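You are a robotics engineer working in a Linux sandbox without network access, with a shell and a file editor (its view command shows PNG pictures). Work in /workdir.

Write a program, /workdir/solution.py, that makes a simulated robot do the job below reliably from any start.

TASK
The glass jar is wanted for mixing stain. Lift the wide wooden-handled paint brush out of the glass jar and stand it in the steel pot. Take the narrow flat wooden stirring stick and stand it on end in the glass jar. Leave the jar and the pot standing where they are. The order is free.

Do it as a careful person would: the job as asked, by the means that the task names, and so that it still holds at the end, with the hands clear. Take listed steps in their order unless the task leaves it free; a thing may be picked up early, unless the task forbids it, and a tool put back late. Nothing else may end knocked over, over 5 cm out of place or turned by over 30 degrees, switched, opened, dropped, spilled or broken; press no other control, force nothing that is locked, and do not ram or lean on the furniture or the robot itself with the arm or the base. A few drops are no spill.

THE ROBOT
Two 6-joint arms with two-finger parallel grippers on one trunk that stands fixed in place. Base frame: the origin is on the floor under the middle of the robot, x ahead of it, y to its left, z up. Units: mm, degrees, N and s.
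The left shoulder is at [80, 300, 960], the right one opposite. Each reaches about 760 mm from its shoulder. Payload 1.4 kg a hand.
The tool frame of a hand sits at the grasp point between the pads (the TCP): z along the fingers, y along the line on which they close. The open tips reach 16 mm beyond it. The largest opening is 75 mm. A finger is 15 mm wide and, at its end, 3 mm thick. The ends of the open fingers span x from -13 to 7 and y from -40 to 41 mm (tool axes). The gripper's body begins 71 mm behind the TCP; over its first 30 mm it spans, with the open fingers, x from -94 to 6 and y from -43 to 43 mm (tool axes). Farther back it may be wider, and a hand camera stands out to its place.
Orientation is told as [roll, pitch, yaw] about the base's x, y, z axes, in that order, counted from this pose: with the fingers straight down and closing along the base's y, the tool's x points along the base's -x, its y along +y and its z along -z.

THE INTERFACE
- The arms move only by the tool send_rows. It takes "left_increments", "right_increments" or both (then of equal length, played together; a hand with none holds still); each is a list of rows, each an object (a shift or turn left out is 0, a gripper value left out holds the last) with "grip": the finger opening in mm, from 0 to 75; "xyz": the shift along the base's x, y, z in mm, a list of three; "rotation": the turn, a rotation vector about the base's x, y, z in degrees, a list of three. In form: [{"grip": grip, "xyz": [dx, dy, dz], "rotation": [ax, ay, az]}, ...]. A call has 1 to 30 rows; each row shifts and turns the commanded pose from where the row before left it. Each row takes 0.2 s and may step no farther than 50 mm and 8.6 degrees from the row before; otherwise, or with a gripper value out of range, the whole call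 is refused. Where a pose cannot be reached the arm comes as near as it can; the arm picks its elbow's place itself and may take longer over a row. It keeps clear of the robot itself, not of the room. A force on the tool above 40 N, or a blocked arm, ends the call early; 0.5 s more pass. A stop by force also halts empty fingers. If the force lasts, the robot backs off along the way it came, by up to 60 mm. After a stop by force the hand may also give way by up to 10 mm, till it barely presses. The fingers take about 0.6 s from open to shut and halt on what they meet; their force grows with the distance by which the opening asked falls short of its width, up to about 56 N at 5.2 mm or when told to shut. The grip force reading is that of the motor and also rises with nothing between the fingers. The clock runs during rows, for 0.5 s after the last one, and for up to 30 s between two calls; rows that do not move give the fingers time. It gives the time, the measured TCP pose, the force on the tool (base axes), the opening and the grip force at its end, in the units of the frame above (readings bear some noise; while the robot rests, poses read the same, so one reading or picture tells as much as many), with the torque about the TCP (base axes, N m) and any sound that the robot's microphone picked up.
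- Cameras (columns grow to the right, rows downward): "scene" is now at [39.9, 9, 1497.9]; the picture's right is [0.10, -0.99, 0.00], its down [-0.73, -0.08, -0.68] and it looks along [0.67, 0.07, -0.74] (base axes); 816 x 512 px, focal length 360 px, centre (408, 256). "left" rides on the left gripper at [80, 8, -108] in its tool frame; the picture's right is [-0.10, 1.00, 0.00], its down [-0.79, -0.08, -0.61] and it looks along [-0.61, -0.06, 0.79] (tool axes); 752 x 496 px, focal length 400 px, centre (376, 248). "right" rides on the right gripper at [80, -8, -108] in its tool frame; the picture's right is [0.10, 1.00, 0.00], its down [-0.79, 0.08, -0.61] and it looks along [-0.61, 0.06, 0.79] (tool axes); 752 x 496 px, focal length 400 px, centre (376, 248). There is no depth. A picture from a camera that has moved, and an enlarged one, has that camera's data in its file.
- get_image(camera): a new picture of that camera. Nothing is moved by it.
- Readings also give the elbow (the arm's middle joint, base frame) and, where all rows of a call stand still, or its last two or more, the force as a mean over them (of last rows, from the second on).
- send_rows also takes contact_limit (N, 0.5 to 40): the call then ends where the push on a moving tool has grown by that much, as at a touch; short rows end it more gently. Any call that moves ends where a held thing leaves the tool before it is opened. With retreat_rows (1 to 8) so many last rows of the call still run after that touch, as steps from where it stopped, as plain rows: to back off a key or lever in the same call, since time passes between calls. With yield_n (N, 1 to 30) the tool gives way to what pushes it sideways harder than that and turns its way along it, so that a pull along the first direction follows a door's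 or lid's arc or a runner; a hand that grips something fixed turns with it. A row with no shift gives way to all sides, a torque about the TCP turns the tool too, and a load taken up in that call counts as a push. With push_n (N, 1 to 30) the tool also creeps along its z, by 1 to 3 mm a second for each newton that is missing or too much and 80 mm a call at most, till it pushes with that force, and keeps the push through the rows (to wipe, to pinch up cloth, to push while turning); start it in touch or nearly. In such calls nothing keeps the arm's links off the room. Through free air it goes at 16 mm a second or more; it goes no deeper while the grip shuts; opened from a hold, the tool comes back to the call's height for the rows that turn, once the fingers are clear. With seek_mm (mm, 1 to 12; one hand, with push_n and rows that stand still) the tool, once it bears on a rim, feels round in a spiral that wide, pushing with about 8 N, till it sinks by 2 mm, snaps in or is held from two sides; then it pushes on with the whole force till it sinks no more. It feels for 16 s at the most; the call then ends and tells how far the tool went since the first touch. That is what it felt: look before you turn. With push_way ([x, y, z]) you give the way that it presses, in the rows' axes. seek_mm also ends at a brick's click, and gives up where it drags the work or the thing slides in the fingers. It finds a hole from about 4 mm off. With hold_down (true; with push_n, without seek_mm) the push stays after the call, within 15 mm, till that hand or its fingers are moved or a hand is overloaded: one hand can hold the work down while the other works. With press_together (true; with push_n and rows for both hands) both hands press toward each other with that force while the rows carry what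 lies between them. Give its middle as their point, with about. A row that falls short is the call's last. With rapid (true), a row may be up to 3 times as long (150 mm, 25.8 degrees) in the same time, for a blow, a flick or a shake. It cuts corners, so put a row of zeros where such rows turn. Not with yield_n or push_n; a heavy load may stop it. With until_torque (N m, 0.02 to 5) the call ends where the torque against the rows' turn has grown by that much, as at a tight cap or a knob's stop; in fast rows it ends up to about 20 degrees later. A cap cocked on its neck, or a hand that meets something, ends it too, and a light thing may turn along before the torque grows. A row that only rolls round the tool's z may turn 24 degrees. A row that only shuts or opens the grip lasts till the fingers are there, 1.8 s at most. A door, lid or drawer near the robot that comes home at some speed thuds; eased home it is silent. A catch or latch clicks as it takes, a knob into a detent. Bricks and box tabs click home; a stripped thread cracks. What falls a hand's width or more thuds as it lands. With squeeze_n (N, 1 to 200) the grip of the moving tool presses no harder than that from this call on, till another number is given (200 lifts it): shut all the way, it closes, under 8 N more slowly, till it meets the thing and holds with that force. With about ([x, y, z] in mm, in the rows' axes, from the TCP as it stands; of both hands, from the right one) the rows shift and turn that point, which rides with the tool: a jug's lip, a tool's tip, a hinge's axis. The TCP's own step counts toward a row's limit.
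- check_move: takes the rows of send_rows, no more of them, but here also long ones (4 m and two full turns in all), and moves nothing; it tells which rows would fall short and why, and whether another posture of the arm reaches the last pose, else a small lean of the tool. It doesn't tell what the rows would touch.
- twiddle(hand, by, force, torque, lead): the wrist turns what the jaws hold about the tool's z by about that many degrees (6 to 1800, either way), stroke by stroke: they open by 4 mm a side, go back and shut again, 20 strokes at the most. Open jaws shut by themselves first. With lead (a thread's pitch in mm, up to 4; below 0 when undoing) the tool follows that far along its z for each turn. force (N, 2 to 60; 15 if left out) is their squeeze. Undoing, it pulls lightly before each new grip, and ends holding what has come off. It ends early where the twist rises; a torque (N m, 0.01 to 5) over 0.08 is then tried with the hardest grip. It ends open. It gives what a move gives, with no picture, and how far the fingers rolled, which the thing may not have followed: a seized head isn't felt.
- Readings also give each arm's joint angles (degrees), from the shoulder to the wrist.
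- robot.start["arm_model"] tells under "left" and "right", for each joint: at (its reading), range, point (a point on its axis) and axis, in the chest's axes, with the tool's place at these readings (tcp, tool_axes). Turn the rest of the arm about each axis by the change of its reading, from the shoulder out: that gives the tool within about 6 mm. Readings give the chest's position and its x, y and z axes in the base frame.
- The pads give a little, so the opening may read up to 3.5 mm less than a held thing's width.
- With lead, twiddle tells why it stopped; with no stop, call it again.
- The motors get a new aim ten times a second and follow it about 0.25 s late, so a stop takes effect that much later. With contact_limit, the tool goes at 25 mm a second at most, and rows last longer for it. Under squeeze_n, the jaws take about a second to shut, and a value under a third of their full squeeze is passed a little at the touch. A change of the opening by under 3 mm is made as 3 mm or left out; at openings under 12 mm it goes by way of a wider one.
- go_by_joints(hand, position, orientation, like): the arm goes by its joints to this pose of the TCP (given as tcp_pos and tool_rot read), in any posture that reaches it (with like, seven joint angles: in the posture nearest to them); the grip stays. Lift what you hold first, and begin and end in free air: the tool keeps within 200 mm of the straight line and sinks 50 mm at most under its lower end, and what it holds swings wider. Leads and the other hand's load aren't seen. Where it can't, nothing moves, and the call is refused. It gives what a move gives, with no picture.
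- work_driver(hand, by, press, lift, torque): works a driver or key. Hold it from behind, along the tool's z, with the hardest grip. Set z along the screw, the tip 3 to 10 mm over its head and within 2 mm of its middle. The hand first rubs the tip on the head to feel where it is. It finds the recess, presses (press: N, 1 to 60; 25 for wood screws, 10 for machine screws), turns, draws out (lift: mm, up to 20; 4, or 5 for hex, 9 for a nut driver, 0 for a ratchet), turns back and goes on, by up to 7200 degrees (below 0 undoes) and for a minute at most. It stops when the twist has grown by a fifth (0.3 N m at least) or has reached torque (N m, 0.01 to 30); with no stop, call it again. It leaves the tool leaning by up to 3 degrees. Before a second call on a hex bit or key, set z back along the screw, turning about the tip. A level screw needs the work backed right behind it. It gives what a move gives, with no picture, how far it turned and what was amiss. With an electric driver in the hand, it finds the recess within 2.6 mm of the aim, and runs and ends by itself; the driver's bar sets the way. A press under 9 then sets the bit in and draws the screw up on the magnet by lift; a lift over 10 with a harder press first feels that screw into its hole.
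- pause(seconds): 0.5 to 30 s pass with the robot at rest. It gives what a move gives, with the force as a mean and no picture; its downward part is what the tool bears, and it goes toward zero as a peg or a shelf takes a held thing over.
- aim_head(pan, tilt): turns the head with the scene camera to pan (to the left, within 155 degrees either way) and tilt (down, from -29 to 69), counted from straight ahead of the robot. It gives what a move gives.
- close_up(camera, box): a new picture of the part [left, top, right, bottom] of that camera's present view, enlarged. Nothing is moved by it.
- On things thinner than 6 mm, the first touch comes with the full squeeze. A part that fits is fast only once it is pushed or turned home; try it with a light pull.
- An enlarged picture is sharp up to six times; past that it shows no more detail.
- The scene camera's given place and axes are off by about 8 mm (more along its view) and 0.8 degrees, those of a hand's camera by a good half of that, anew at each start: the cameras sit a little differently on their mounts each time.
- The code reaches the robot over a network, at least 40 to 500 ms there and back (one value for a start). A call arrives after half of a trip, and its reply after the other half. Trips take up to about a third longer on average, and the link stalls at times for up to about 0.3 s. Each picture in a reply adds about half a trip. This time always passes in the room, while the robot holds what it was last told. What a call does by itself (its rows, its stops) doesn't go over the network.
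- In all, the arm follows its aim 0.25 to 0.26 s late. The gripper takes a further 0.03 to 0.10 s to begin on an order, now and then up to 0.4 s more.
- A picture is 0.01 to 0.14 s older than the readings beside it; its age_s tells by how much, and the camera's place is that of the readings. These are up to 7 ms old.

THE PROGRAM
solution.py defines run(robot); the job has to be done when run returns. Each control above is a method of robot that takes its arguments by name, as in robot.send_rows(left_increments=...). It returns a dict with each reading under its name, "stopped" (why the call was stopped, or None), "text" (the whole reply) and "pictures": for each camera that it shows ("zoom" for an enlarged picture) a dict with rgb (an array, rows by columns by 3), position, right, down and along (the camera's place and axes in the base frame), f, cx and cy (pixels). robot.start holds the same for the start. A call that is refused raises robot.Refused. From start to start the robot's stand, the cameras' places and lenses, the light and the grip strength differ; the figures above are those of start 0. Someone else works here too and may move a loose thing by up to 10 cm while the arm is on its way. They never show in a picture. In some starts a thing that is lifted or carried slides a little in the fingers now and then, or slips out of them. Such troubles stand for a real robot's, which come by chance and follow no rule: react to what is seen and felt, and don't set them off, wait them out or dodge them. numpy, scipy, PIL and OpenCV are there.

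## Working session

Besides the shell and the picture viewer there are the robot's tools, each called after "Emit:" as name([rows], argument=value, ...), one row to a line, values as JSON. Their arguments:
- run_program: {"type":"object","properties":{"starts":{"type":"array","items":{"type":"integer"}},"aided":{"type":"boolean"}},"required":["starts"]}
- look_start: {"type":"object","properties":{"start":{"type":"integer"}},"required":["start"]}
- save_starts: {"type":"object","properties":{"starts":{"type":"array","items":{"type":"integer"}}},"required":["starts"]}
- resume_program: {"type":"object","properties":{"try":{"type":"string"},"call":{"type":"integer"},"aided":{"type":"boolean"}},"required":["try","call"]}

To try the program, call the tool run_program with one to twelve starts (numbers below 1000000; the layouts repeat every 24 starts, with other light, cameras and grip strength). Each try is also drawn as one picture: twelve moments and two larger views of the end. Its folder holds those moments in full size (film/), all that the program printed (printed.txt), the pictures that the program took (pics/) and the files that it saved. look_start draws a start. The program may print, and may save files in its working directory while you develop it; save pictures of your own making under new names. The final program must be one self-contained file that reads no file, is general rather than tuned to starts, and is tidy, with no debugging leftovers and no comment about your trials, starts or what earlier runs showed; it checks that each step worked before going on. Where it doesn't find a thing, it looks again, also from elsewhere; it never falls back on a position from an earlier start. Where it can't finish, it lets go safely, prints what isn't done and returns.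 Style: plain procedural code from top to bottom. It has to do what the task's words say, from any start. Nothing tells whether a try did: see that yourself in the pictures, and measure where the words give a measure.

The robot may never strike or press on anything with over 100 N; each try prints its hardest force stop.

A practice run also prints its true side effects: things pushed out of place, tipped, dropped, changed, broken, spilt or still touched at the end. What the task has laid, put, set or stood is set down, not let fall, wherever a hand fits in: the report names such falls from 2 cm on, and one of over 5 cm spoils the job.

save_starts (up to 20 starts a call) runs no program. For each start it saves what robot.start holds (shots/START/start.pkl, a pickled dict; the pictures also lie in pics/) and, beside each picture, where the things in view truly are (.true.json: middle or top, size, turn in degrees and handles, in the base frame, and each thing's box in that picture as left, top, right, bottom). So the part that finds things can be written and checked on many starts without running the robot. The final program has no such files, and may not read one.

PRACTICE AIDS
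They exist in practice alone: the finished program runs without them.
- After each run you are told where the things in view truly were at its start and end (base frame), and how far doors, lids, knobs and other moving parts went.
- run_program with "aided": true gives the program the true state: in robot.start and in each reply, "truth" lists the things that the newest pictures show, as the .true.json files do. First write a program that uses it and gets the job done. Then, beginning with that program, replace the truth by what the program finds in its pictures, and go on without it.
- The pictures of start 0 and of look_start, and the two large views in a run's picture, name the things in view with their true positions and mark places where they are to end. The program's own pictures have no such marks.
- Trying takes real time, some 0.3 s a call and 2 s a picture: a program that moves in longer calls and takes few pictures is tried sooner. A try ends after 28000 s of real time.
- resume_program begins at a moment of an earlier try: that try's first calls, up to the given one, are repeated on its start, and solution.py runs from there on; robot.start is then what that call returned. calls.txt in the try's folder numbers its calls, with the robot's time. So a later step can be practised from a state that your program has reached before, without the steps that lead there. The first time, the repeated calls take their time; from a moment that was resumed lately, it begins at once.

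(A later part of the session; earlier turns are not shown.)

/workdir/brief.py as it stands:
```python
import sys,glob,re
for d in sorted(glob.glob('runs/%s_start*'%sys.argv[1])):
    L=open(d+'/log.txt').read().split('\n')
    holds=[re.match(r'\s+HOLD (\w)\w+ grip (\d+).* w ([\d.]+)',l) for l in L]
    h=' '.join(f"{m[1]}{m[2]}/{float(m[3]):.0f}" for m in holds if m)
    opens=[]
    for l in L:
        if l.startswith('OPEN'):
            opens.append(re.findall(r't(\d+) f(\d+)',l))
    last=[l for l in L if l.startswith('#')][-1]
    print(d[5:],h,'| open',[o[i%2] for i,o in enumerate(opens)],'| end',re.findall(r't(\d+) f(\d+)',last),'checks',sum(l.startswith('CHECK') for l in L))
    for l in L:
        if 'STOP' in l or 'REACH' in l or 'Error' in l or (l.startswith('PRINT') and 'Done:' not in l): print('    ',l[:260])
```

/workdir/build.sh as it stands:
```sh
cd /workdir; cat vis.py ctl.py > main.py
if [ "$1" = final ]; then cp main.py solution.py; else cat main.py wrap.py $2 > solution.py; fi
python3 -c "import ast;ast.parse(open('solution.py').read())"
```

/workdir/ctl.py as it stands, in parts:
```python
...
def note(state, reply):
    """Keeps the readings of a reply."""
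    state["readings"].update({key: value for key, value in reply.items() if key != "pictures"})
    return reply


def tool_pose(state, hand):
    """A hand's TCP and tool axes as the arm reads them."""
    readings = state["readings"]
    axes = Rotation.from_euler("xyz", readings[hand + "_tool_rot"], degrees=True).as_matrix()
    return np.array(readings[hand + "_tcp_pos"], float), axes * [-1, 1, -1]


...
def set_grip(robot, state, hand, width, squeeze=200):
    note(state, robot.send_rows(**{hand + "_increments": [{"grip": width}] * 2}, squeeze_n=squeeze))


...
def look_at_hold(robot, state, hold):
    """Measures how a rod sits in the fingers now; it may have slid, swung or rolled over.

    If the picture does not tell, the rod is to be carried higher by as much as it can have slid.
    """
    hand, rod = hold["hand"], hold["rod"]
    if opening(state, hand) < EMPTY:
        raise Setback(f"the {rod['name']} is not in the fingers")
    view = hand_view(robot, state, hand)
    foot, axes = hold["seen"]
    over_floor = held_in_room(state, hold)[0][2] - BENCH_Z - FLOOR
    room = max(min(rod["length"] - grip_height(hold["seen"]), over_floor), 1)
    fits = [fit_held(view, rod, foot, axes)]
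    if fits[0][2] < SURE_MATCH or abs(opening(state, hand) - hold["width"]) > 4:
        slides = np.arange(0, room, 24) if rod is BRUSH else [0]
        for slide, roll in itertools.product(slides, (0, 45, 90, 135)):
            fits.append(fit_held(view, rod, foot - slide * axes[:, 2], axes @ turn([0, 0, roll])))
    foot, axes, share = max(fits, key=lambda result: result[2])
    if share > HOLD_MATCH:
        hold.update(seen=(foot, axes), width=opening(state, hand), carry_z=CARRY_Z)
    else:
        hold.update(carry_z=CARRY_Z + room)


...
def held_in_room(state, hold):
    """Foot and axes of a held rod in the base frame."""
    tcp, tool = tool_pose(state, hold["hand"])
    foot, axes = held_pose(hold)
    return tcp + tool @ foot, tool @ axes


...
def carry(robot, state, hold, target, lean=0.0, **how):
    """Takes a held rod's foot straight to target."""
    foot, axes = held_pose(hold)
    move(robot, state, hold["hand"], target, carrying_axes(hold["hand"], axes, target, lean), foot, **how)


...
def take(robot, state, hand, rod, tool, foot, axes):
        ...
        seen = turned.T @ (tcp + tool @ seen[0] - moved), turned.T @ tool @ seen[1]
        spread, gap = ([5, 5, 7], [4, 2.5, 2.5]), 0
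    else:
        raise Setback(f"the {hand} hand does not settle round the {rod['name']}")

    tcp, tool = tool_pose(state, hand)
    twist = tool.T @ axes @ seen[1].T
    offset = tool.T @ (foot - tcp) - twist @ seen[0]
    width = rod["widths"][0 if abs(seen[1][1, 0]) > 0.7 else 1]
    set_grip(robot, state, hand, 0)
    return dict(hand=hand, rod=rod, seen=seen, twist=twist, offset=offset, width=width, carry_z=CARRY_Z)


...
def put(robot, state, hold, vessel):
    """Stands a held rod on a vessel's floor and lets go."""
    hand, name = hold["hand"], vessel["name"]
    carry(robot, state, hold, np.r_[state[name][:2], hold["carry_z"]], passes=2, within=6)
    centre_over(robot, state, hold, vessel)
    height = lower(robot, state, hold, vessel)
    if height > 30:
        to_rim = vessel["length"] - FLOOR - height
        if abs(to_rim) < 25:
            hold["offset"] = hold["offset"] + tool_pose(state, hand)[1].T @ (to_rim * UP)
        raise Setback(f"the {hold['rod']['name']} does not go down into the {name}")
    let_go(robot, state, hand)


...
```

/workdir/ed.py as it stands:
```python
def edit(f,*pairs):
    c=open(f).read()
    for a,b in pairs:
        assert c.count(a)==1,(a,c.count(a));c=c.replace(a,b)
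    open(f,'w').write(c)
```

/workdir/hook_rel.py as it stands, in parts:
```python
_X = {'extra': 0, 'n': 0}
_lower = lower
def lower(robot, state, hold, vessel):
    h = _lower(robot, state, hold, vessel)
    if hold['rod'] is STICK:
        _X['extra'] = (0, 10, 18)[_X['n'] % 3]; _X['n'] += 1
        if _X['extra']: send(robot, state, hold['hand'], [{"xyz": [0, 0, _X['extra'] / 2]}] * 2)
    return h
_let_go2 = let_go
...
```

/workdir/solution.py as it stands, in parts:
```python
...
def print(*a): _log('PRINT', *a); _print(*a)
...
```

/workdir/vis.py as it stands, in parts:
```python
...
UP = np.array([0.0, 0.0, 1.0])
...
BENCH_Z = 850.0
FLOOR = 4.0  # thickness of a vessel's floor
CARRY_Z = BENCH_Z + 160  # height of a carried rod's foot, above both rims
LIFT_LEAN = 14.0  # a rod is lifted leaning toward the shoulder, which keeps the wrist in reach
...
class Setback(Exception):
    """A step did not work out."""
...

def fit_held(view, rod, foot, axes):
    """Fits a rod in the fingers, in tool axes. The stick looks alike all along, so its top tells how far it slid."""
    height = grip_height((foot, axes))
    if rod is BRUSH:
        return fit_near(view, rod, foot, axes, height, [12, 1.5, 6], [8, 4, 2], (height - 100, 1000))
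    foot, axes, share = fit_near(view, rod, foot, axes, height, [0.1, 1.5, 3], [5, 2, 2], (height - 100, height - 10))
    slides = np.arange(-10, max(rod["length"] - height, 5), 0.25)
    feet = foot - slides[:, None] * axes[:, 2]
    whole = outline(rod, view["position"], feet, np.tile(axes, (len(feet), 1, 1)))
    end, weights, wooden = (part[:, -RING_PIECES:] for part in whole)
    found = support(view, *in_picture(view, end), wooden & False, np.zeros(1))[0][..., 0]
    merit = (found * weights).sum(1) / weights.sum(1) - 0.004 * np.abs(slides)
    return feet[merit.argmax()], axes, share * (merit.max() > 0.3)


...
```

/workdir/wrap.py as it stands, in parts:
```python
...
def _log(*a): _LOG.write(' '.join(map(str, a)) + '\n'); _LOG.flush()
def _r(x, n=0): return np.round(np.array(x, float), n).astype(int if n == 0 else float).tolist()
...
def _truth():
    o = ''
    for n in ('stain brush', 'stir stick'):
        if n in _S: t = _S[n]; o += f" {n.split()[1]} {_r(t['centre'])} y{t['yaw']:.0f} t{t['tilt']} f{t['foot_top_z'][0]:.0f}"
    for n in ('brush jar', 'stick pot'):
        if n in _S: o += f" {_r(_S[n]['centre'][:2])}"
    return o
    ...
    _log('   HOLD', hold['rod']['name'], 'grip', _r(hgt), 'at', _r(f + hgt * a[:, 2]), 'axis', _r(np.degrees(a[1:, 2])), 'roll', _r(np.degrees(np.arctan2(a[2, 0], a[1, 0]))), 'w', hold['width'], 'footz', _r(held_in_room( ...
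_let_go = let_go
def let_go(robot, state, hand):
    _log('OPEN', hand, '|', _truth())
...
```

View /workdir/runs/023_start52/film.png

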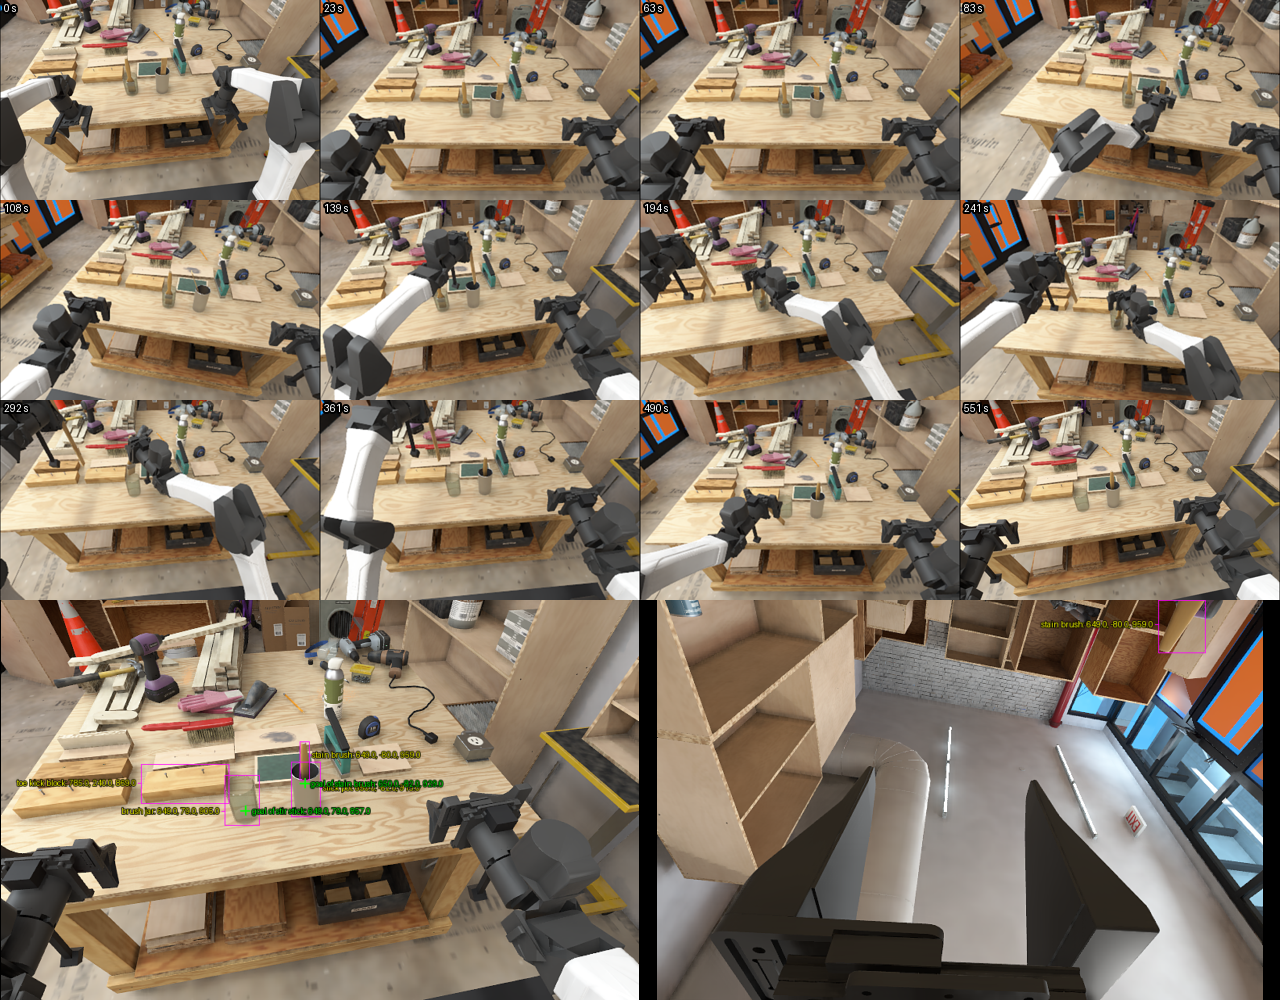

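```bash
cd /workdir && grep -h FAKE runs/023_start*/log.txt | sed 's/.*found//' | sort | uniq -c | sort -rn | head -30; n=$(grep -n "^OPEN" runs/023_start52/log.txt | tail -1 | cut -d: -f1); sed -n "$((n-5)),$((n+1))p" runs/023_start52/log.txt | cut -c1-220
python3 - <<'E'
from ed import edit
edit('vis.py',
('''    """Fits a rod in the fingers, in tool axes. The stick looks alike all along, so its top tells how far it slid."""
''','''    """Fits a rod in the fingers, in tool axes.

    The stick looks alike all along, so its top tells how far it slid. Edge-on, that is too small to make out.
    """
'''),
('''    slides = np.arange(-10, max''','''    if not by_width(axes):
        return foot, axes, share
    slides = np.arange(-10, max'''),
('''def fit_held(view''','''def by_width(axes):
    """Whether the fingers close across the width of a rod that has these axes in the tool."""
    return abs(axes[1, 0]) > 0.7


def fit_held(view'''),
)
edit('ctl.py',
('''rod["widths"][0 if abs(seen[1][1, 0]) > 0.7 else 1]''','''rod["widths"][0 if by_width(seen[1]) else 1]'''),
('''        hold.update(carry_z=CARRY_Z + room)''','''        hold.update(carry_z=CARRY_Z + max(room - 25, 0))'''),
('''    If the picture does not tell, the rod is to be carried higher by as much as it can have slid.''',
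 '''    If the picture does not tell, the rod is to be carried high enough to clear the rims however far it slid.'''),
('''    """Stands a held rod on a vessel's floor and lets go."""
''','''    """Stands a held rod on a vessel's floor and lets go.

    A touch at another height than the floor's shows that the foot was misjudged, and by about how much.
    """
'''),
('''    if height > 30:
        to_rim = vessel["length"] - FLOOR - height
        if abs(to_rim) < 25:
            hold["offset"] = hold["offset"] + tool_pose(state, hand)[1].T @ (to_rim * UP)
        raise Setback(f"the {hold['rod']['name']} does not go down into the {name}")
''','''    if not -17 < height < 30:
        error = min(-height, vessel["length"] - FLOOR - height, key=abs)
        hold["offset"] = hold["offset"] + tool_pose(state, hand)[1].T @ (np.clip(error, -30, 30) * UP)
        raise Setback(f"the {hold['rod']['name']} does not come to stand on the floor of the {name}")
'''),
)
edit('wrap.py',
('''_let_go = let_go
''','''_lower = lower
def lower(robot, state, hold, vessel):
    h = _lower(robot, state, hold, vessel)
    _log('LOWERED', hold['rod']['name'], _r(h), '|', _truth())
    return h
_let_go = let_go
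'''))
E
cat > hook_stick.py <<'E'

ATTEMPTS = 12
_DROPS = {'brush': 0, 'stick': 3}; _R = np.random.default_rng(int(time.time()))
_lift_clear = lift_clear
def lift_clear(robot, state, hold, over):
    n = hold['rod']['name']
    if _DROPS[n] > 0 and held_in_room(state, hold)[0][2] < 880 and by_width(hold['seen'][1]):
        _DROPS[n] -= 1
        look_at_hold(robot, state, hold)
        h = _R.uniform(70, 95)
        carry(robot, state, hold, np.r_[over[:2] + _R.normal(size=2) * 4, BENCH_Z + h], LIFT_LEAN * h / 160, step=14)
        set_grip(robot, state, hold['hand'], 40)
        note(state, robot.pause(seconds=1))
        _log('DROPPED', n, _truth())
        set_grip(robot, state, hold['hand'], 75)
        raise Setback('forced drop')
    _lift_clear(robot, state, hold, over)
E
sh build.sh dev hook_stick.py
```

```text
     31  [0, 0, 0]
      4  [-2, -1, 0]
      2  [2, 0, 0]
      2  [1, 2, 0]
      2  [-3, -1, 0]
      2  [-1, 0, 0]
      2  [-1, -3, 0]
      1  [4, 1, 0]
      1  [2, 2, 0]
      1  [2, 1, 0]
      1  [2, -3, 0]
      1  [2, -2, 0]
      1  [1, 1, 0]
      1  [0, 5, 0]
      1  [-7, 1, 0]
      1  [-7, 0, 0]
      1  [-6, -1, 0]
      1  [-5, 2, 0]
      1  [-5, 1, 0]
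      1  [-3, 0, 0]
      1  [-3, -2, 0]
      1  [-2, 3, 0]
      1  [-2, 0, 0]
#309 477.3 advance>put>lower l [577, 91, 1042] F[2, -2, 2] w3.0 | brush [649, -80, 959] y-69 t0 f854 stick [584, 87, 975] y158 t3 f850 [649, 79] [650, -82] 
#310 478.5 advance>put>lower l [578, 91, 1041] F[0, -1, 4] w3.0 | brush [649, -80, 959] y-69 t0 f854 stick [585, 87, 975] y158 t4 f850 [649, 79] [650, -82] 
#311 479.8 advance>put>lower l [578, 90, 1041] F[0, 0, 3] w3.0 | brush [649, -80, 959] y-69 t0 f854 stick [586, 86, 975] y158 t4 f850 [649, 79] [650, -82] 
#312 481.0 advance>put>lower l [578, 90, 1041] F[-1, -1, 3] w3.0 | brush [649, -80, 959] y-69 t0 f854 stick [587, 86, 975] y158 t4 f850 [649, 79] [650, -82] 
#313 482.2 advance>put>lower l [578, 91, 1042] F[-1, 0, -4] w3.0 | brush [649, -80, 959] y-69 t0 f854 stick [583, 88, 975] y158 t3 f850 [649, 79] [650, -82] 
OPEN left |  brush [649, -80, 959] y-69 t0 f854 stick [583, 88, 975] y158 t3 f850 [649, 79] [650, -82]
#314 483.5 advance>put>let_go>let_go>set_grip l [578, 91, 1042] F[0, -1, -1] w3.6 | brush [649, -80, 959] y-69 t0 f854 stick [583, 88, 975] y158 t3 f850 [649, 79] [650, -82] 
```

Emit:
run_program(starts=[52,53,48,47,50], aided=true)

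```text
start 52: the program ran to its end; ended at 316 s after 201 calls; force stops 0; side effects: none; picture: runs/024_start52/film.png
truly, at the start (base frame, mm): stain brush middle [650.0, 80.0, 959.0], turned -90.0 degrees; stick pot middle [650.0, -80.0, 915.0], turned -90.0 degrees; stir stick middle [625.0, -80.0, 975.0], turned -90.0 degrees; brush jar middle [650.0, 80.0, 905.0], turned -90.0 degrees; toe kick block middle [785.0, 240.0, 869.0], turned -90.0 degrees; drawer liner panel middle [810.0, -340.0, 856.0], turned -90.0 degrees; staple gun middle [830.0, -200.0, 894.0], turned -82.0 degrees; wall cleat middle [775.0, 530.0, 869.0], turned -88.0 degrees
truly, at the end (base frame, mm): stain brush middle [646.0, -78.0, 959.0], turned -78.0 degrees; stick pot middle [652.0, -81.0, 915.0], turned -89.0 degrees; stir stick middle [626.0, 87.0, 977.0], turned 160.0 degrees; brush jar middle [650.0, 80.0, 905.0], turned -90.0 degrees; toe kick block middle [785.0, 240.0, 869.0], turned -90.0 degrees
truly, parts that move: staple gun lever turns from 0 (shut) to 19 (open) degrees: -0 at the start, -0 to -0 on the way, -0 at the end; nail slides from 0 (shut) to 14 (open) mm: 0 at the start, 0 to 0 on the way, 0 at the end
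Setback: forced drop
Setback: forced drop
Setback: forced drop
Done: the brush stands in the pot and the stick in the jar.

start 53: the program ran to its end; ended at 227 s after 174 calls; force stops 0; side effects: none; picture: runs/024_start53/film.png
truly, at the start (base frame, mm): stain brush middle [550.0, 80.0, 959.0], turned -90.0 degrees; stick pot middle [550.0, -80.0, 915.0], turned -90.0 degrees; stir stick middle [525.0, -80.0, 975.0], turned -90.0 degrees; brush jar middle [550.0, 80.0, 905.0], turned -90.0 degrees; toe kick block middle [685.0, 240.0, 869.0], turned -90.0 degrees; drawer liner panel middle [710.0, -340.0, 856.0], turned -90.0 degrees; staple gun middle [730.0, -200.0, 894.0], turned -82.0 degrees; staple gun lever middle [729.0, -200.0, 967.0], turned to -0.0 degrees (shut 0.0, open 19.0); wall cleat middle [675.0, 530.0, 869.0], turned -88.0 degrees; felted display panel middle [710.0, -40.0, 859.0], turned -92.0 degrees; shelf pin rail middle [810.0, 230.0, 859.0], turned -87.0 degrees
truly, at the end (base frame, mm): stain brush middle [544.0, -81.0, 959.0], turned -67.0 degrees; stick pot middle [550.0, -80.0, 915.0], turned -90.0 degrees; stir stick middle [532.0, 94.0, 979.0], turned 158.0 degrees; brush jar middle [549.0, 80.0, 905.0], turned -90.0 degrees; toe kick block middle [685.0, 240.0, 869.0], turned -90.0 degrees; staple gun lever middle [729.0, -200.0, 967.0], turned to -0.0 degrees (shut 0.0, open 19.0); staple gun middle [730.0, -200.0, 894.0], turned -82.0 degrees; drawer liner panel middle [710.0, -340.0, 856.0], turned -90.0 degrees; wall cleat middle [675.0, 530.0, 869.0], turned -88.0 degrees
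truly, parts that move: staple gun lever turns from 0 (shut) to 19 (open) degrees: -0 at the start, -0 to -0 on the way, -0 at the end; nail slides from 0 (shut) to 14 (open) mm: 0 at the start, 0 to 0 on the way, 0 at the end
Setback: forced drop
Setback: forced drop
Done: the brush stands in the pot and the stick in the jar.

start 48: the program ran to its end; ended at 262 s after 201 calls; force stops 0; side effects: none; picture: runs/024_start48/film.png
truly, at the start (base frame, mm): stain brush middle [650.0, 80.0, 959.0], turned -90.0 degrees; stick pot middle [650.0, -80.0, 915.0], turned -90.0 degrees; stir stick middle [625.0, -80.0, 975.0], turned -90.0 degrees; brush jar middle [650.0, 80.0, 905.0], turned -90.0 degrees; toe kick block middle [785.0, 240.0, 869.0], turned -90.0 degrees; drawer liner panel middle [810.0, -340.0, 856.0], turned -90.0 degrees; staple gun middle [830.0, -200.0, 894.0], turned -82.0 degrees; wall cleat middle [775.0, 530.0, 869.0], turned -88.0 degrees
truly, at the end (base frame, mm): stain brush middle [641.0, -82.0, 959.0], turned -74.0 degrees; stick pot middle [648.0, -84.0, 915.0], turned -96.0 degrees; stir stick middle [623.0, 92.0, 978.0], turned -112.0 degrees; brush jar middle [650.0, 80.0, 905.0], turned -90.0 degrees; toe kick block middle [785.0, 240.0, 869.0], turned -90.0 degrees; nail middle [795.0, 190.0, 898.0], slid to 0.0 (shut 0.0, open 14.0)
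truly, parts that move: staple gun lever turns from 0 (shut) to 19 (open) degrees: -0 at the start, -0 to -0 on the way, -0 at the end; nail slides from 0 (shut) to 14 (open) mm: 0 at the start, 0 to 0 on the way, 0 at the end
Setback: forced drop
Setback: forced drop
Setback: forced drop
Done: the brush stands in the pot and the stick in the jar.

start 47: the program ran to its end; ended at 252 s after 197 calls; force stops 0; side effects: none; picture: runs/024_start47/film.png
truly, at the start (base frame, mm): stain brush middle [600.0, 80.0, 959.0], turned -90.0 degrees; stick pot middle [600.0, -80.0, 915.0], turned -90.0 degrees; stir stick middle [575.0, -80.0, 975.0], turned -90.0 degrees; brush jar middle [600.0, 80.0, 905.0], turned -90.0 degrees; toe kick block middle [735.0, 240.0, 869.0], turned -90.0 degrees; drawer liner panel middle [760.0, -340.0, 856.0], turned -90.0 degrees; staple gun middle [780.0, -200.0, 894.0], turned -82.0 degrees; wall cleat middle [725.0, 530.0, 869.0], turned -88.0 degrees; staple gun lever middle [779.0, -200.0, 967.0], turned to -0.0 degrees (shut 0.0, open 19.0); felted display panel middle [760.0, -40.0, 859.0], turned -92.0 degrees
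truly, at the end (base frame, mm): stain brush middle [596.0, -80.0, 959.0], turned -68.0 degrees; stick pot middle [600.0, -80.0, 915.0], turned -90.0 degrees; stir stick middle [571.0, 95.0, 979.0], turned -116.0 degrees; brush jar middle [597.0, 81.0, 905.0], turned -90.0 degrees; toe kick block middle [735.0, 240.0, 869.0], turned -90.0 degrees; nail middle [745.0, 190.0, 898.0], slid to 0.0 (shut 0.0, open 14.0); staple gun lever middle [779.0, -200.0, 967.0], turned to -0.0 degrees (shut 0.0, open 19.0); staple gun middle [780.0, -200.0, 894.0], turned -82.0 degrees; drawer liner panel middle [760.0, -340.0, 856.0], turned -90.0 degrees; wall cleat middle [725.0, 530.0, 869.0], turned -88.0 degrees
truly, parts that move: staple gun lever turns from 0 (shut) to 19 (open) degrees: -0 at the start, -0 to -0 on the way, -0 at the end; nail slides from 0 (shut) to 14 (open) mm: 0 at the start, 0 to 0 on the way, 0 at the end
Setback: forced drop
Setback: forced drop
Setback: forced drop
Done: the brush stands in the pot and the stick in the jar.

start 50: the program ran to its end; ended at 306 s after 209 calls; force stops 0; side effects: none; picture: runs/024_start50/film.png
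truly, at the start (base frame, mm): stain brush middle [600.0, 130.0, 959.0], turned -90.0 degrees; stick pot middle [600.0, -30.0, 915.0], turned -90.0 degrees; stir stick middle [575.0, -30.0, 975.0], turned -90.0 degrees; brush jar middle [600.0, 130.0, 905.0], turned -90.0 degrees; toe kick block middle [735.0, 290.0, 869.0], turned -90.0 degrees; drawer liner panel middle [760.0, -290.0, 856.0], turned -90.0 degrees; staple gun middle [780.0, -150.0, 894.0], turned -82.0 degrees; staple gun lever middle [779.0, -150.0, 967.0], turned to -0.0 degrees (shut 0.0, open 19.0); wall cleat middle [725.0, 580.0, 869.0], turned -88.0 degrees
truly, at the end (base frame, mm): stain brush middle [579.0, -29.0, 959.0], turned -94.0 degrees; stick pot middle [600.0, -30.0, 915.0], turned -91.0 degrees; stir stick middle [623.0, 121.0, 975.0], turned 167.0 degrees; brush jar middle [600.0, 130.0, 905.0], turned -89.0 degrees; nail middle [745.0, 240.0, 898.0], slid to 0.0 (shut 0.0, open 14.0); toe kick block middle [735.0, 290.0, 869.0], turned -90.0 degrees
truly, parts that move: staple gun lever turns from 0 (shut) to 19 (open) degrees: -0 at the start, -0 to -0 on the way, -0 at the end; nail slides from 0 (shut) to 14 (open) mm: 0 at the start, 0 to 0 on the way, 0 at the end
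Setback: forced drop
Setback: forced drop
Setback: forced drop
Done: the brush stands in the pot and the stick in the jar.
```

```bash
cd /workdir; grep -h LOWERED runs/024_start*/log.txt | cut -d'|' -f1 | tr '\n' ' '; echo; python3 brief.py 024 | cut -c1-260; sh build.sh final; wc -l solution.py; awk 'length>120' solution.py; grep -n " $" solution.py; python3 - <<'E'
import ast,re
src=open('/workdir/solution.py').read();t=ast.parse(src)
names=[n.name for n in t.body if isinstance(n,(ast.FunctionDef,ast.ClassDef))]
for n in t.body:
    if isinstance(n,ast.Assign):
        for x in ast.walk(n.targets[0]):
            if isinstance(x,ast.Name): names.append(x.id)
print('unused:',[n for n in names if len(re.findall(r'\b'+n+r'\b',src))<2])
for f in t.body:
    if isinstance(f,ast.FunctionDef):
        loads={x.id for x in ast.walk(f) if isinstance(x,ast.Name) and isinstance(x.ctx,ast.Load)}
        stores={x.id for x in ast.walk(f) if isinstance(x,ast.Name) and isinstance(x.ctx,ast.Store)}|{a.arg for a in f.args.args}
        if stores-loads-{'_'}: print(f.name,stores-loads)
E
sed -n '/^# -* holding/,/^def clearance/p;/^def centre_over/,/^# -* the job/p' solution.py
```

```text
LOWERED brush -4  LOWERED stick -5  LOWERED brush -6  LOWERED stick 0  LOWERED brush -6  LOWERED stick 8  LOWERED brush -5  LOWERED stick 4  LOWERED brush -3  LOWERED stick 7  
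024_start47 s198/22 s190/22 s195/22 s196/22 s197/22 s193/22 b154/21 b154/21 b154/21 b155/21 s195/22 s195/22 | open [('1', '854'), ('4', '854')] | end [('0', '854'), ('8', '854')] checks 5
     PRINT Setback: forced drop
     PRINT Setback: forced drop
     PRINT Setback: forced drop
024_start48 s196/22 s195/22 s196/22 s198/21 s200/21 s199/21 b153/20 b155/20 b155/20 b154/20 s201/21 | open [('1', '854'), ('7', '854')] | end [('0', '854'), ('8', '854')] checks 5
     PRINT Setback: forced drop
     PRINT Setback: forced drop
     PRINT Setback: forced drop
024_start50 s194/22 s194/22 s194/22 s195/21 s194/21 s195/21 b149/21 b202/12 b199/12 b202/12 b204/12 b205/12 s194/21 s194/21 | open [('2', '854'), ('9', '855')] | end [('7', '853'), ('20', '854')] checks 9
     PRINT Setback: forced drop
     PRINT Setback: forced drop
     PRINT Setback: forced drop
024_start52 s194/22 s194/22 s198/22 s196/20 s194/20 s196/20 b151/21 b152/21 b151/21 b151/21 b152/21 s195/20 s194/20 | open [('2', '854'), ('17', '854')] | end [('0', '854'), ('18', '854')] checks 5
     PRINT Setback: forced drop
     PRINT Setback: forced drop
     PRINT Setback: forced drop
024_start53 s196/22 s194/22 s194/3 s194/3 s194/3 b153/21 b153/21 b154/21 b154/21 b154/21 s194/3 s194/3 | open [('1', '854'), ('6', '854')] | end [('0', '854'), ('8', '854')] checks 7
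     PRINT Setback: forced drop
     PRINT Setback: forced drop
877 solution.py
unused: ['run']
# ---------------------------------------------------------------- holding

def look_at_hold(robot, state, hold):
    """Measures how a rod sits in the fingers now; it may have slid, swung or rolled over.

    If the picture does not tell, the rod is to be carried high enough to clear the rims however far it slid.
    """
    hand, rod = hold["hand"], hold["rod"]
    if opening(state, hand) < EMPTY:
        raise Setback(f"the {rod['name']} is not in the fingers")
    view = hand_view(robot, state, hand)
    foot, axes = hold["seen"]
    over_floor = held_in_room(state, hold)[0][2] - BENCH_Z - FLOOR
    room = max(min(rod["length"] - grip_height(hold["seen"]), over_floor), 1)
    fits = [fit_held(view, rod, foot, axes)]
    if fits[0][2] < SURE_MATCH or abs(opening(state, hand) - hold["width"]) > 4:
        slides = np.arange(0, room, 24) if rod is BRUSH else [0]
        for slide, roll in itertools.product(slides, (0, 45, 90, 135)):
            fits.append(fit_held(view, rod, foot - slide * axes[:, 2], axes @ turn([0, 0, roll])))
    foot, axes, share = max(fits, key=lambda result: result[2])
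    if share > HOLD_MATCH:
        hold.update(seen=(foot, axes), width=opening(state, hand), carry_z=CARRY_Z)
    else:
        hold.update(carry_z=CARRY_Z + max(room - 25, 0))


def held_pose(hold):
    """Foot and axes of a held rod in the tool's axes as the arm reads them."""
    foot, axes = hold["seen"]
    return hold["twist"] @ foot + hold["offset"], hold["twist"] @ axes


def held_in_room(state, hold):
    """Foot and axes of a held rod in the base frame."""
    tcp, tool = tool_pose(state, hold["hand"])
    foot, axes = held_pose(hold)
    return tcp + tool @ foot, tool @ axes


def carrying_axes(hand, axes, target, lean):
    """Tool axes that make a rod, which has these axes in the tool, lean toward the shoulder by lean."""
    heading = outward(hand, target)
    return across(leaning(heading, lean), heading) @ across(axes[:, 2], UP).T


def carry(robot, state, hold, target, lean=0.0, **how):
    """Takes a held rod's foot straight to target."""
    foot, axes = held_pose(hold)
    move(robot, state, hold["hand"], target, carrying_axes(hold["hand"], axes, target, lean), foot, **how)


def clearance(state, tcp, tool, free):
def centre_over(robot, state, hold, vessel):
    """Brings a held rod's foot over the middle of a vessel, by the head camera."""
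    rod, spread = hold["rod"], [15, 15, 3]
    for attempt in range(7):
        look_at_hold(robot, state, hold)
        view = look_at_vessel(robot, state, vessel)
        foot, axes = held_in_room(state, hold)
        found, _, share = fit_near(view, rod, foot, axes, 0, spread, [4, 4, 8], span=(0, rod["grip"] - 45))
        if share < rod["match"]:
            raise Setback(f"the head camera does not find the held {rod['name']}")
        hold["offset"] = hold["offset"] + tool_pose(state, hold["hand"])[1].T @ (found - foot)
        base = state[vessel["name"]]
        if np.linalg.norm((base - found)[:2]) < 4 + max(attempt - 2, 0):
            return
        above = max(found[2], base[2] + vessel["length"] + 22)
        carry(robot, state, hold, np.r_[base[:2], above], step=12, passes=2, within=2.5)
        spread = [7, 7, 1]
    raise Setback(f"the {rod['name']} does not settle over the {vessel['name']}")


def lower(robot, state, hold, vessel):
    """Lowers a rod into a vessel step by step until the arm no longer follows, then takes the pressure off.

    Just below the rim, a rod that cannot stand by itself goes over to the near wall and leans toward it.
    The joints stick when they set off or turn back, so there the arm may fall further behind.
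    Gives the foot's height over the vessel's floor.
    """
    hand, rod = hold["hand"], hold["rod"]
    floor, rim = state[vessel["name"]] + FLOOR * UP, vessel["length"] - FLOOR
    height = held_in_room(state, hold)[0][2] - floor[2]
    lag, under_way = 0.0, False
    while height + grip_height(hold["seen"]) > rim + 14:
        step = 14 if height > 24 else 4
        if step > 4:
            share = np.clip((rim - 10 - height + step) / 30, 0, 1)
            place = floor + (height - step) * UP - share * rod["to_wall"] * outward(hand, floor)
            carry(robot, state, hold, place, share * rod["lean"], step=10)
        else:
            send(robot, state, hand, [{"xyz": [0, 0, -step / 2]}] * 2)
        progress = height - (held_in_room(state, hold)[0][2] - floor[2])
        height -= progress
        under_way = under_way or progress > 0.6 * step
        lag = 0.0 if progress > 0.6 * step else lag + step - progress
        may_stick = not under_way or 12 < height < rim - 20
        if lag > step + (22 if may_stick else 5):
            break
    send(robot, state, hand, [{"xyz": [0, 0, (lag + SAG) / 2]}] * 2)
    return height


def put(robot, state, hold, vessel):
    """Stands a held rod on a vessel's floor and lets go.

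    A touch at another height than the floor's shows that the foot was misjudged, and by about how much.
    """
    hand, name = hold["hand"], vessel["name"]
    carry(robot, state, hold, np.r_[state[name][:2], hold["carry_z"]], passes=2, within=6)
    centre_over(robot, state, hold, vessel)
    height = lower(robot, state, hold, vessel)
    if not -17 < height < 30:
        error = min(-height, vessel["length"] - FLOOR - height, key=abs)
        hold["offset"] = hold["offset"] + tool_pose(state, hand)[1].T @ (np.clip(error, -30, 30) * UP)
        raise Setback(f"the {hold['rod']['name']} does not come to stand on the floor of the {name}")
    let_go(robot, state, hand)


def lay_down(robot, state, hold):
    """Lays a rod that waits aside on the front of the bench, foot first, and lets go."""
    hand = hold["hand"]
    front = (state["jar"][0] + state["pot"][0]) / 2 - 105
    place = np.array([front, held_in_room(state, hold)[0][1] + 30 * SIDE[hand], BENCH_Z])
    flat = across(unit(np.array([0, -SIDE[hand], 0.08])), -UP)
    move(robot, state, hand, place + 190 * UP, flat, passes=2, within=10)
    move(robot, state, hand, place + 65 * UP, flat, step=15)
    for _ in range(12):
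        height = tool_pose(state, hand)[0][2]
        send(robot, state, hand, [{"xyz": [0, 0, -4]}] * 2)
        if height - tool_pose(state, hand)[0][2] < 2:
            break
    let_go(robot, state, hand)


# ---------------------------------------------------------------- the job
```

```bash
cd /workdir && for s in 52 50; do echo == $s; grep -n "HOLD stick\|DROPPED\|HOVER stick\|LOWERED stick\|^OPEN left" runs/024_start$s/log.txt | sed -E 's/brush \[[^]]*\] y-?[0-9]+ t[0-9]+ f[0-9]+//' | cut -c1-200; n=$(grep -n "HOVER stick" runs/024_start$s/log.txt | tail -1 | cut -d: -f1); sed -n "$((n+1)),$((n+34))p" runs/024_start$s/log.txt | grep "^#" | sed -E 's/brush \[[^]]*\] y-?[0-9]+ t[0-9]+ f[0-9]+//; s/advance>put>//' | cut -c1-150; done
```

```text
== 52
24:   HOLD stick grip 194 at [0, -1, -7] axis [0, -1] roll -1 w 21.8 footz 855 |   stick [625, -81, 975] y-89 t15 f854 [650, 80] [650, -80]
27:DROPPED stick   stick [627, -78, 971] y-100 t21 f854 [650, 80] [650, -80]
49:   HOLD stick grip 194 at [0, -1, -7] axis [0, -2] roll -3 w 21.8 footz 854 |   stick [627, -78, 971] y-100 t21 f854 [650, 80] [650, -80]
52:DROPPED stick   stick [631, -71, 971] y-115 t22 f854 [650, 80] [651, -81]
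73:   HOLD stick grip 198 at [0, -1, -6] axis [0, -2] roll -3 w 21.8 footz 856 |   stick [631, -71, 971] y-114 t22 f854 [650, 80] [652, -81]
76:DROPPED stick   stick [637, -64, 971] y-139 t22 f854 [650, 80] [652, -81]
99:   HOLD stick grip 196 at [0, -1, -8] axis [0, -1] roll 27 w 20.5 footz 854 |   stick [637, -65, 971] y-139 t22 f854 [650, 80] [652, -81]
103:   HOLD stick grip 194 at [0, -1, -6] axis [0, -2] roll 29 w 20.5 footz 1012 |   stick [631, -71, 1130] y-152 t15 f1007 [650, 80] [652, -81]
108:   HOLD stick grip 196 at [0, -1, -8] axis [0, -2] roll 27 w 20.5 footz 1005 |   stick [604, 271, 1135] y-122 t6 f1010 [650, 80] [652, -81]
181:   HOLD stick grip 195 at [0, -1, -6] axis [0, -3] roll 29 w 20.1 footz 1014 |   stick [656, 82, 1140] y-142 t2 f1015 [650, 80] [652, -81]
187:   HOLD stick grip 194 at [0, -1, -6] axis [0, -3] roll 30 w 20.1 footz 1015 |   stick [648, 78, 1140] y-143 t1 f1014 [650, 80] [652, -81]
190:HOVER stick est foot-base [-3, 0, 165] est mid-base [-2, 0, 290] |   stick [648, 78, 1140] y-143 t1 f1015 [650, 80] [652, -81]
209:LOWERED stick 4 |   stick [627, 86, 977] y159 t17 f854 [650, 80] [652, -81]
210:OPEN left |   stick [627, 86, 977] y159 t17 f854 [650, 80] [652, -81]
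#175 276.4 lower>lower>carry l [660, 69, 1205] F[3, -2, 3] w19.8 |  stick [653, 76, 1119] y-143 t1 f994 [650, 80] [652, -81] 
#176 278.1 lower>lower>carry l [658, 70, 1186] F[6, -3, 2] w19.8 |  stick [651, 77, 1100] y-143 t1 f975 [650, 80] [652, -81] 
#177 279.7 lower>lower>carry l [654, 72, 1173] F[6, -2, 2] w19.8 |  stick [648, 77, 1087] y-143 t1 f962 [650, 80] [652, -81] 
#178 281.2 lower>lower>carry l [655, 72, 1161] F[4, -2, 2] w19.8 |  stick [650, 77, 1076] y-143 t1 f950 [650, 80] [652, -81] 
#179 282.8 lower>lower>carry l [642, 76, 1145] F[6, -3, 0] w19.8 |  stick [638, 81, 1059] y-143 t2 f934 [650, 80] [652, -81] 
#180 284.7 lower>lower>carry l [623, 85, 1131] F[7, -3, 1] w19.8 |  stick [624, 86, 1044] y-143 t6 f919 [650, 80] [652, -81] 
#181 286.2 lower>lower>carry l [619, 84, 1120] F[7, -3, 1] w1.3 |  stick [623, 87, 1027] y159 t17 f904 [650, 80] [652, -81] 
#182 287.9 lower>lower>carry l [618, 86, 1117] F[0, 0, 3] w1.3 |  stick [623, 86, 1025] y159 t18 f903 [650, 80] [652, -81] 
#183 289.5 lower>lower>carry l [619, 85, 1104] F[-4, 0, 1] w1.3 |  stick [623, 86, 1012] y159 t17 f889 [650, 80] [652, -81] 
#184 291.2 lower>lower>carry l [621, 85, 1091] F[4, -2, 2] w1.3 |  stick [625, 86, 999] y159 t17 f876 [650, 80] [652, -81] 
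#185 292.7 lower>lower>carry l [620, 84, 1076] F[-4, 2, 2] w1.3 |  stick [624, 86, 985] y159 t17 f862 [650, 80] [652, -81] 
#186 293.9 lower>lower l [621, 84, 1074] F[1, 0, 2] w1.3 |  stick [625, 86, 982] y159 t17 f859 [650, 80] [652, -81] 
#187 295.2 lower>lower l [621, 85, 1071] F[0, -2, 2] w1.3 |  stick [625, 86, 980] y159 t17 f857 [650, 80] [652, -81] 
#188 296.4 lower>lower l [621, 85, 1069] F[-1, -1, 0] w1.3 |  stick [626, 86, 977] y159 t17 f854 [650, 80] [652, -81] 
#189 297.6 lower>lower l [622, 85, 1068] F[0, -1, 3] w1.3 |  stick [627, 85, 977] y159 t18 f854 [650, 80] [652, -81] 
#190 298.9 lower>lower l [621, 85, 1068] F[0, 0, 3] w1.3 |  stick [628, 85, 976] y159 t18 f854 [650, 80] [652, -81] 
#191 300.2 lower>lower l [621, 85, 1067] F[-1, 0, 3] w1.3 |  stick [628, 85, 976] y159 t19 f854 [650, 80] [652, -81] 
#192 301.4 lower>lower l [622, 85, 1070] F[0, 0, -2] w1.3 |  stick [627, 86, 977] y159 t17 f854 [650, 80] [652, -81] 
#193 302.6 let_go>let_go>set_grip l [622, 85, 1069] F[0, -1, -2] w1.7 |  stick [627, 86, 977] y160 t17 f854 [650, 80] [652, -81] 
#194 303.9 let_go>let_go>set_grip l [622, 85, 1069] F[-1, 0, -2] w1.7 |  stick [627, 86, 977] y160 t17 f854 [650, 80] [652, -81] 
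#195 305.2 let_go>let_go>set_grip l [622, 85, 1066] F[1, -1, -1] w5.3 |  stick [626, 87, 977] y160 t18 f854 [650, 80] [652, -81] 
#196 306.8 let_go>let_go>set_grip l [622, 85, 1064] F[0, -1, -1] w74.6 |  stick [626, 87, 977] y160 t18 f854 [650, 80] [652, -81] 
#197 308.8 advance>rest l [559, 110, 1086] F[5, -3, 0] w74.6 |  stick [626, 87, 977] y160 t18 f854 [650, 80] [652, -81] 
#198 310.7 advance>rest l [491, 110, 1091] F[3, -1, 0] w74.6 |  stick [626, 87, 977] y160 t18 f854 [650, 80] [652, -81] 
#199 313.3 advance>rest l [399, 301, 1084] F[2, -1, 2] w74.6 |  stick [626, 87, 977] y160 t18 f854 [650, 80] [652, -81] 
== 50
25:   HOLD stick grip 194 at [0, 0, -8] axis [0, -1] roll 3 w 21.8 footz 855 |   stick [575, -31, 976] y-87 t15 f854 [600, 130] [600, -30]
28:DROPPED stick   stick [581, -17, 971] y-126 t22 f854 [600, 130] [600, -30]
53:   HOLD stick grip 194 at [0, 0, -8] axis [1, -7] roll 2 w 22.0 footz 854 |   stick [582, -17, 971] y-127 t22 f854 [600, 130] [600, -30]
56:DROPPED stick   stick [580, -19, 971] y-116 t22 f854 [600, 130] [600, -30]
83:   HOLD stick grip 194 at [0, 0, -9] axis [0, -8] roll 0 w 21.8 footz 854 |   stick [580, -19, 971] y-116 t22 f854 [600, 130] [600, -30]
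86:DROPPED stick   stick [584, -14, 971] y-137 t22 f854 [600, 130] [600, -30]
109:   HOLD stick grip 195 at [0, -1, -9] axis [0, -1] roll 21 w 21.2 footz 854 |   stick [584, -15, 971] y-137 t22 f854 [600, 130] [600, -30]
113:   HOLD stick grip 194 at [0, 0, -7] axis [1, -1] roll 23 w 21.2 footz 1011 |   stick [578, -11, 1129] y-142 t14 f1006 [600, 130] [600, -30]
118:   HOLD stick grip 195 at [0, -1, -9] axis [0, 0] roll 22 w 21.2 footz 1006 |   stick [555, 322, 1131] y-109 t5 f1005 [600, 130] [600, -30]
204:   HOLD stick grip 194 at [0, -1, -10] axis [0, 0] roll 21 w 20.9 footz 1014 |   stick [604, 142, 1137] y-130 t2 f1011 [600, 130] [600, -30]
209:   HOLD stick grip 194 at [0, -1, -10] axis [0, 0] roll 21 w 20.9 footz 1013 |   stick [600, 126, 1136] y-131 t2 f1010 [600, 130] [600, -30]
212:HOVER stick est foot-base [0, -2, 163] est mid-base [0, -2, 288] |   stick [600, 126, 1136] y-131 t2 f1010 [600, 130] [600, -30]
230:LOWERED stick 8 |   stick [567, 139, 980] y162 t9 f855 [595, 131] [600, -30]
231:OPEN left |   stick [567, 139, 980] y162 t9 f855 [595, 131] [600, -30]
#184 269.0 lower>lower>carry l [619, 121, 1183] F[2, 0, 2] w20.9 |  stick [600, 126, 1121] y-131 t2 f995 [600, 130] [600, -30] 
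#185 270.6 lower>lower>carry l [620, 123, 1164] F[2, 0, 1] w20.9 |  stick [601, 128, 1101] y-130 t1 f975 [600, 130] [600, -30] 
#186 272.1 lower>lower>carry l [619, 124, 1149] F[8, -3, 3] w1.7 |  stick [597, 129, 1081] y162 t4 f955 [600, 130] [600, -30] 
#187 273.6 lower>lower>carry l [617, 123, 1136] F[4, -1, 2] w1.7 |  stick [596, 129, 1068] y162 t5 f943 [600, 130] [600, -30] 
#188 275.2 lower>lower>carry l [603, 127, 1120] F[7, -2, 1] w1.7 |  stick [584, 133, 1052] y162 t6 f926 [600, 130] [600, -30] 
#189 277.0 lower>lower>carry l [585, 133, 1106] F[2, -1, 0] w1.7 |  stick [570, 138, 1037] y162 t10 f912 [600, 130] [600, -30] 
#190 278.6 lower>lower>carry l [582, 135, 1101] F[1, 0, 2] w1.7 |  stick [568, 138, 1033] y162 t11 f908 [600, 130] [600, -30] 
#191 280.2 lower>lower>carry l [583, 133, 1093] F[0, 1, 2] w1.7 |  stick [569, 138, 1024] y162 t11 f899 [600, 130] [600, -30] 
#192 281.7 lower>lower>carry l [584, 134, 1083] F[-2, 0, 2] w1.7 |  stick [570, 138, 1014] y162 t11 f889 [600, 130] [600, -30] 
#193 283.3 lower>lower>carry l [585, 133, 1072] F[0, 0, 3] w1.7 |  stick [572, 138, 1004] y162 t11 f879 [600, 130] [600, -30] 
#194 284.8 lower>lower>carry l [583, 134, 1057] F[0, 1, 2] w1.7 |  stick [568, 138, 989] y162 t10 f864 [596, 131] [600, -30] 
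#195 286.0 lower>lower l [583, 134, 1052] F[2, 1, 3] w1.7 |  stick [568, 139, 983] y162 t10 f858 [595, 131] [600, -30] 
#196 287.2 lower>lower l [583, 134, 1048] F[1, 0, 4] w1.7 |  stick [568, 139, 980] y162 t10 f855 [595, 131] [600, -30] 
#197 288.4 lower>lower l [582, 134, 1048] F[-1, 1, 5] w1.7 |  stick [568, 139, 980] y162 t10 f855 [595, 131] [600, -30] 
#198 289.5 lower>lower l [583, 134, 1048] F[0, -1, 4] w1.7 |  stick [569, 138, 980] y162 t11 f855 [596, 131] [600, -30] 
#199 290.7 lower>lower l [583, 133, 1048] F[0, 0, 4] w1.7 |  stick [570, 138, 980] y162 t12 f855 [597, 131] [600, -30] 
#200 291.8 lower>lower l [583, 133, 1049] F[2, 1, -3] w1.7 |  stick [567, 139, 980] y162 t9 f855 [595, 131] [600, -30] 
#201 293.5 let_go>let_go>set_grip l [583, 133, 1048] F[1, 0, -2] w2.3 |  stick [567, 139, 980] y162 t9 f855 [595, 131] [600, -30] 
#202 295.2 let_go>let_go>set_grip l [583, 133, 1048] F[1, -1, -2] w2.6 |  stick [567, 139, 980] y161 t9 f855 [595, 131] [600, -30] 
#203 296.3 let_go>let_go>set_grip l [583, 133, 1045] F[2, 0, -2] w5.2 |  stick [623, 121, 975] y167 t20 f854 [600, 130] [600, -30] 
#204 297.9 let_go>let_go>set_grip l [583, 133, 1045] F[1, 0, -2] w75.1 |  stick [623, 121, 975] y167 t20 f854 [600, 130] [600, -30] 
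#205 299.9 advance>rest l [518, 152, 1070] F[4, 0, 0] w75.1 |  stick [623, 121, 975] y167 t20 f854 [600, 130] [600, -30] 
#206 301.4 advance>rest l [455, 152, 1079] F[4, 0, 1] w75.1 |  stick [623, 121, 975] y167 t20 f854 [600, 130] [600, -30] 
#207 303.7 advance>rest l [401, 300, 1080] F[4, 1, 3] w75.1 |  stick [623, 121, 975] y167 t20 f854 [600, 130] [600, -30] 
```

```bash
cd /workdir && sh build.sh final && cmp main.py solution.py && cp solution.py final_v4.py && grep -c "_log\|pickle\|open(" solution.py
```

```text
0
```

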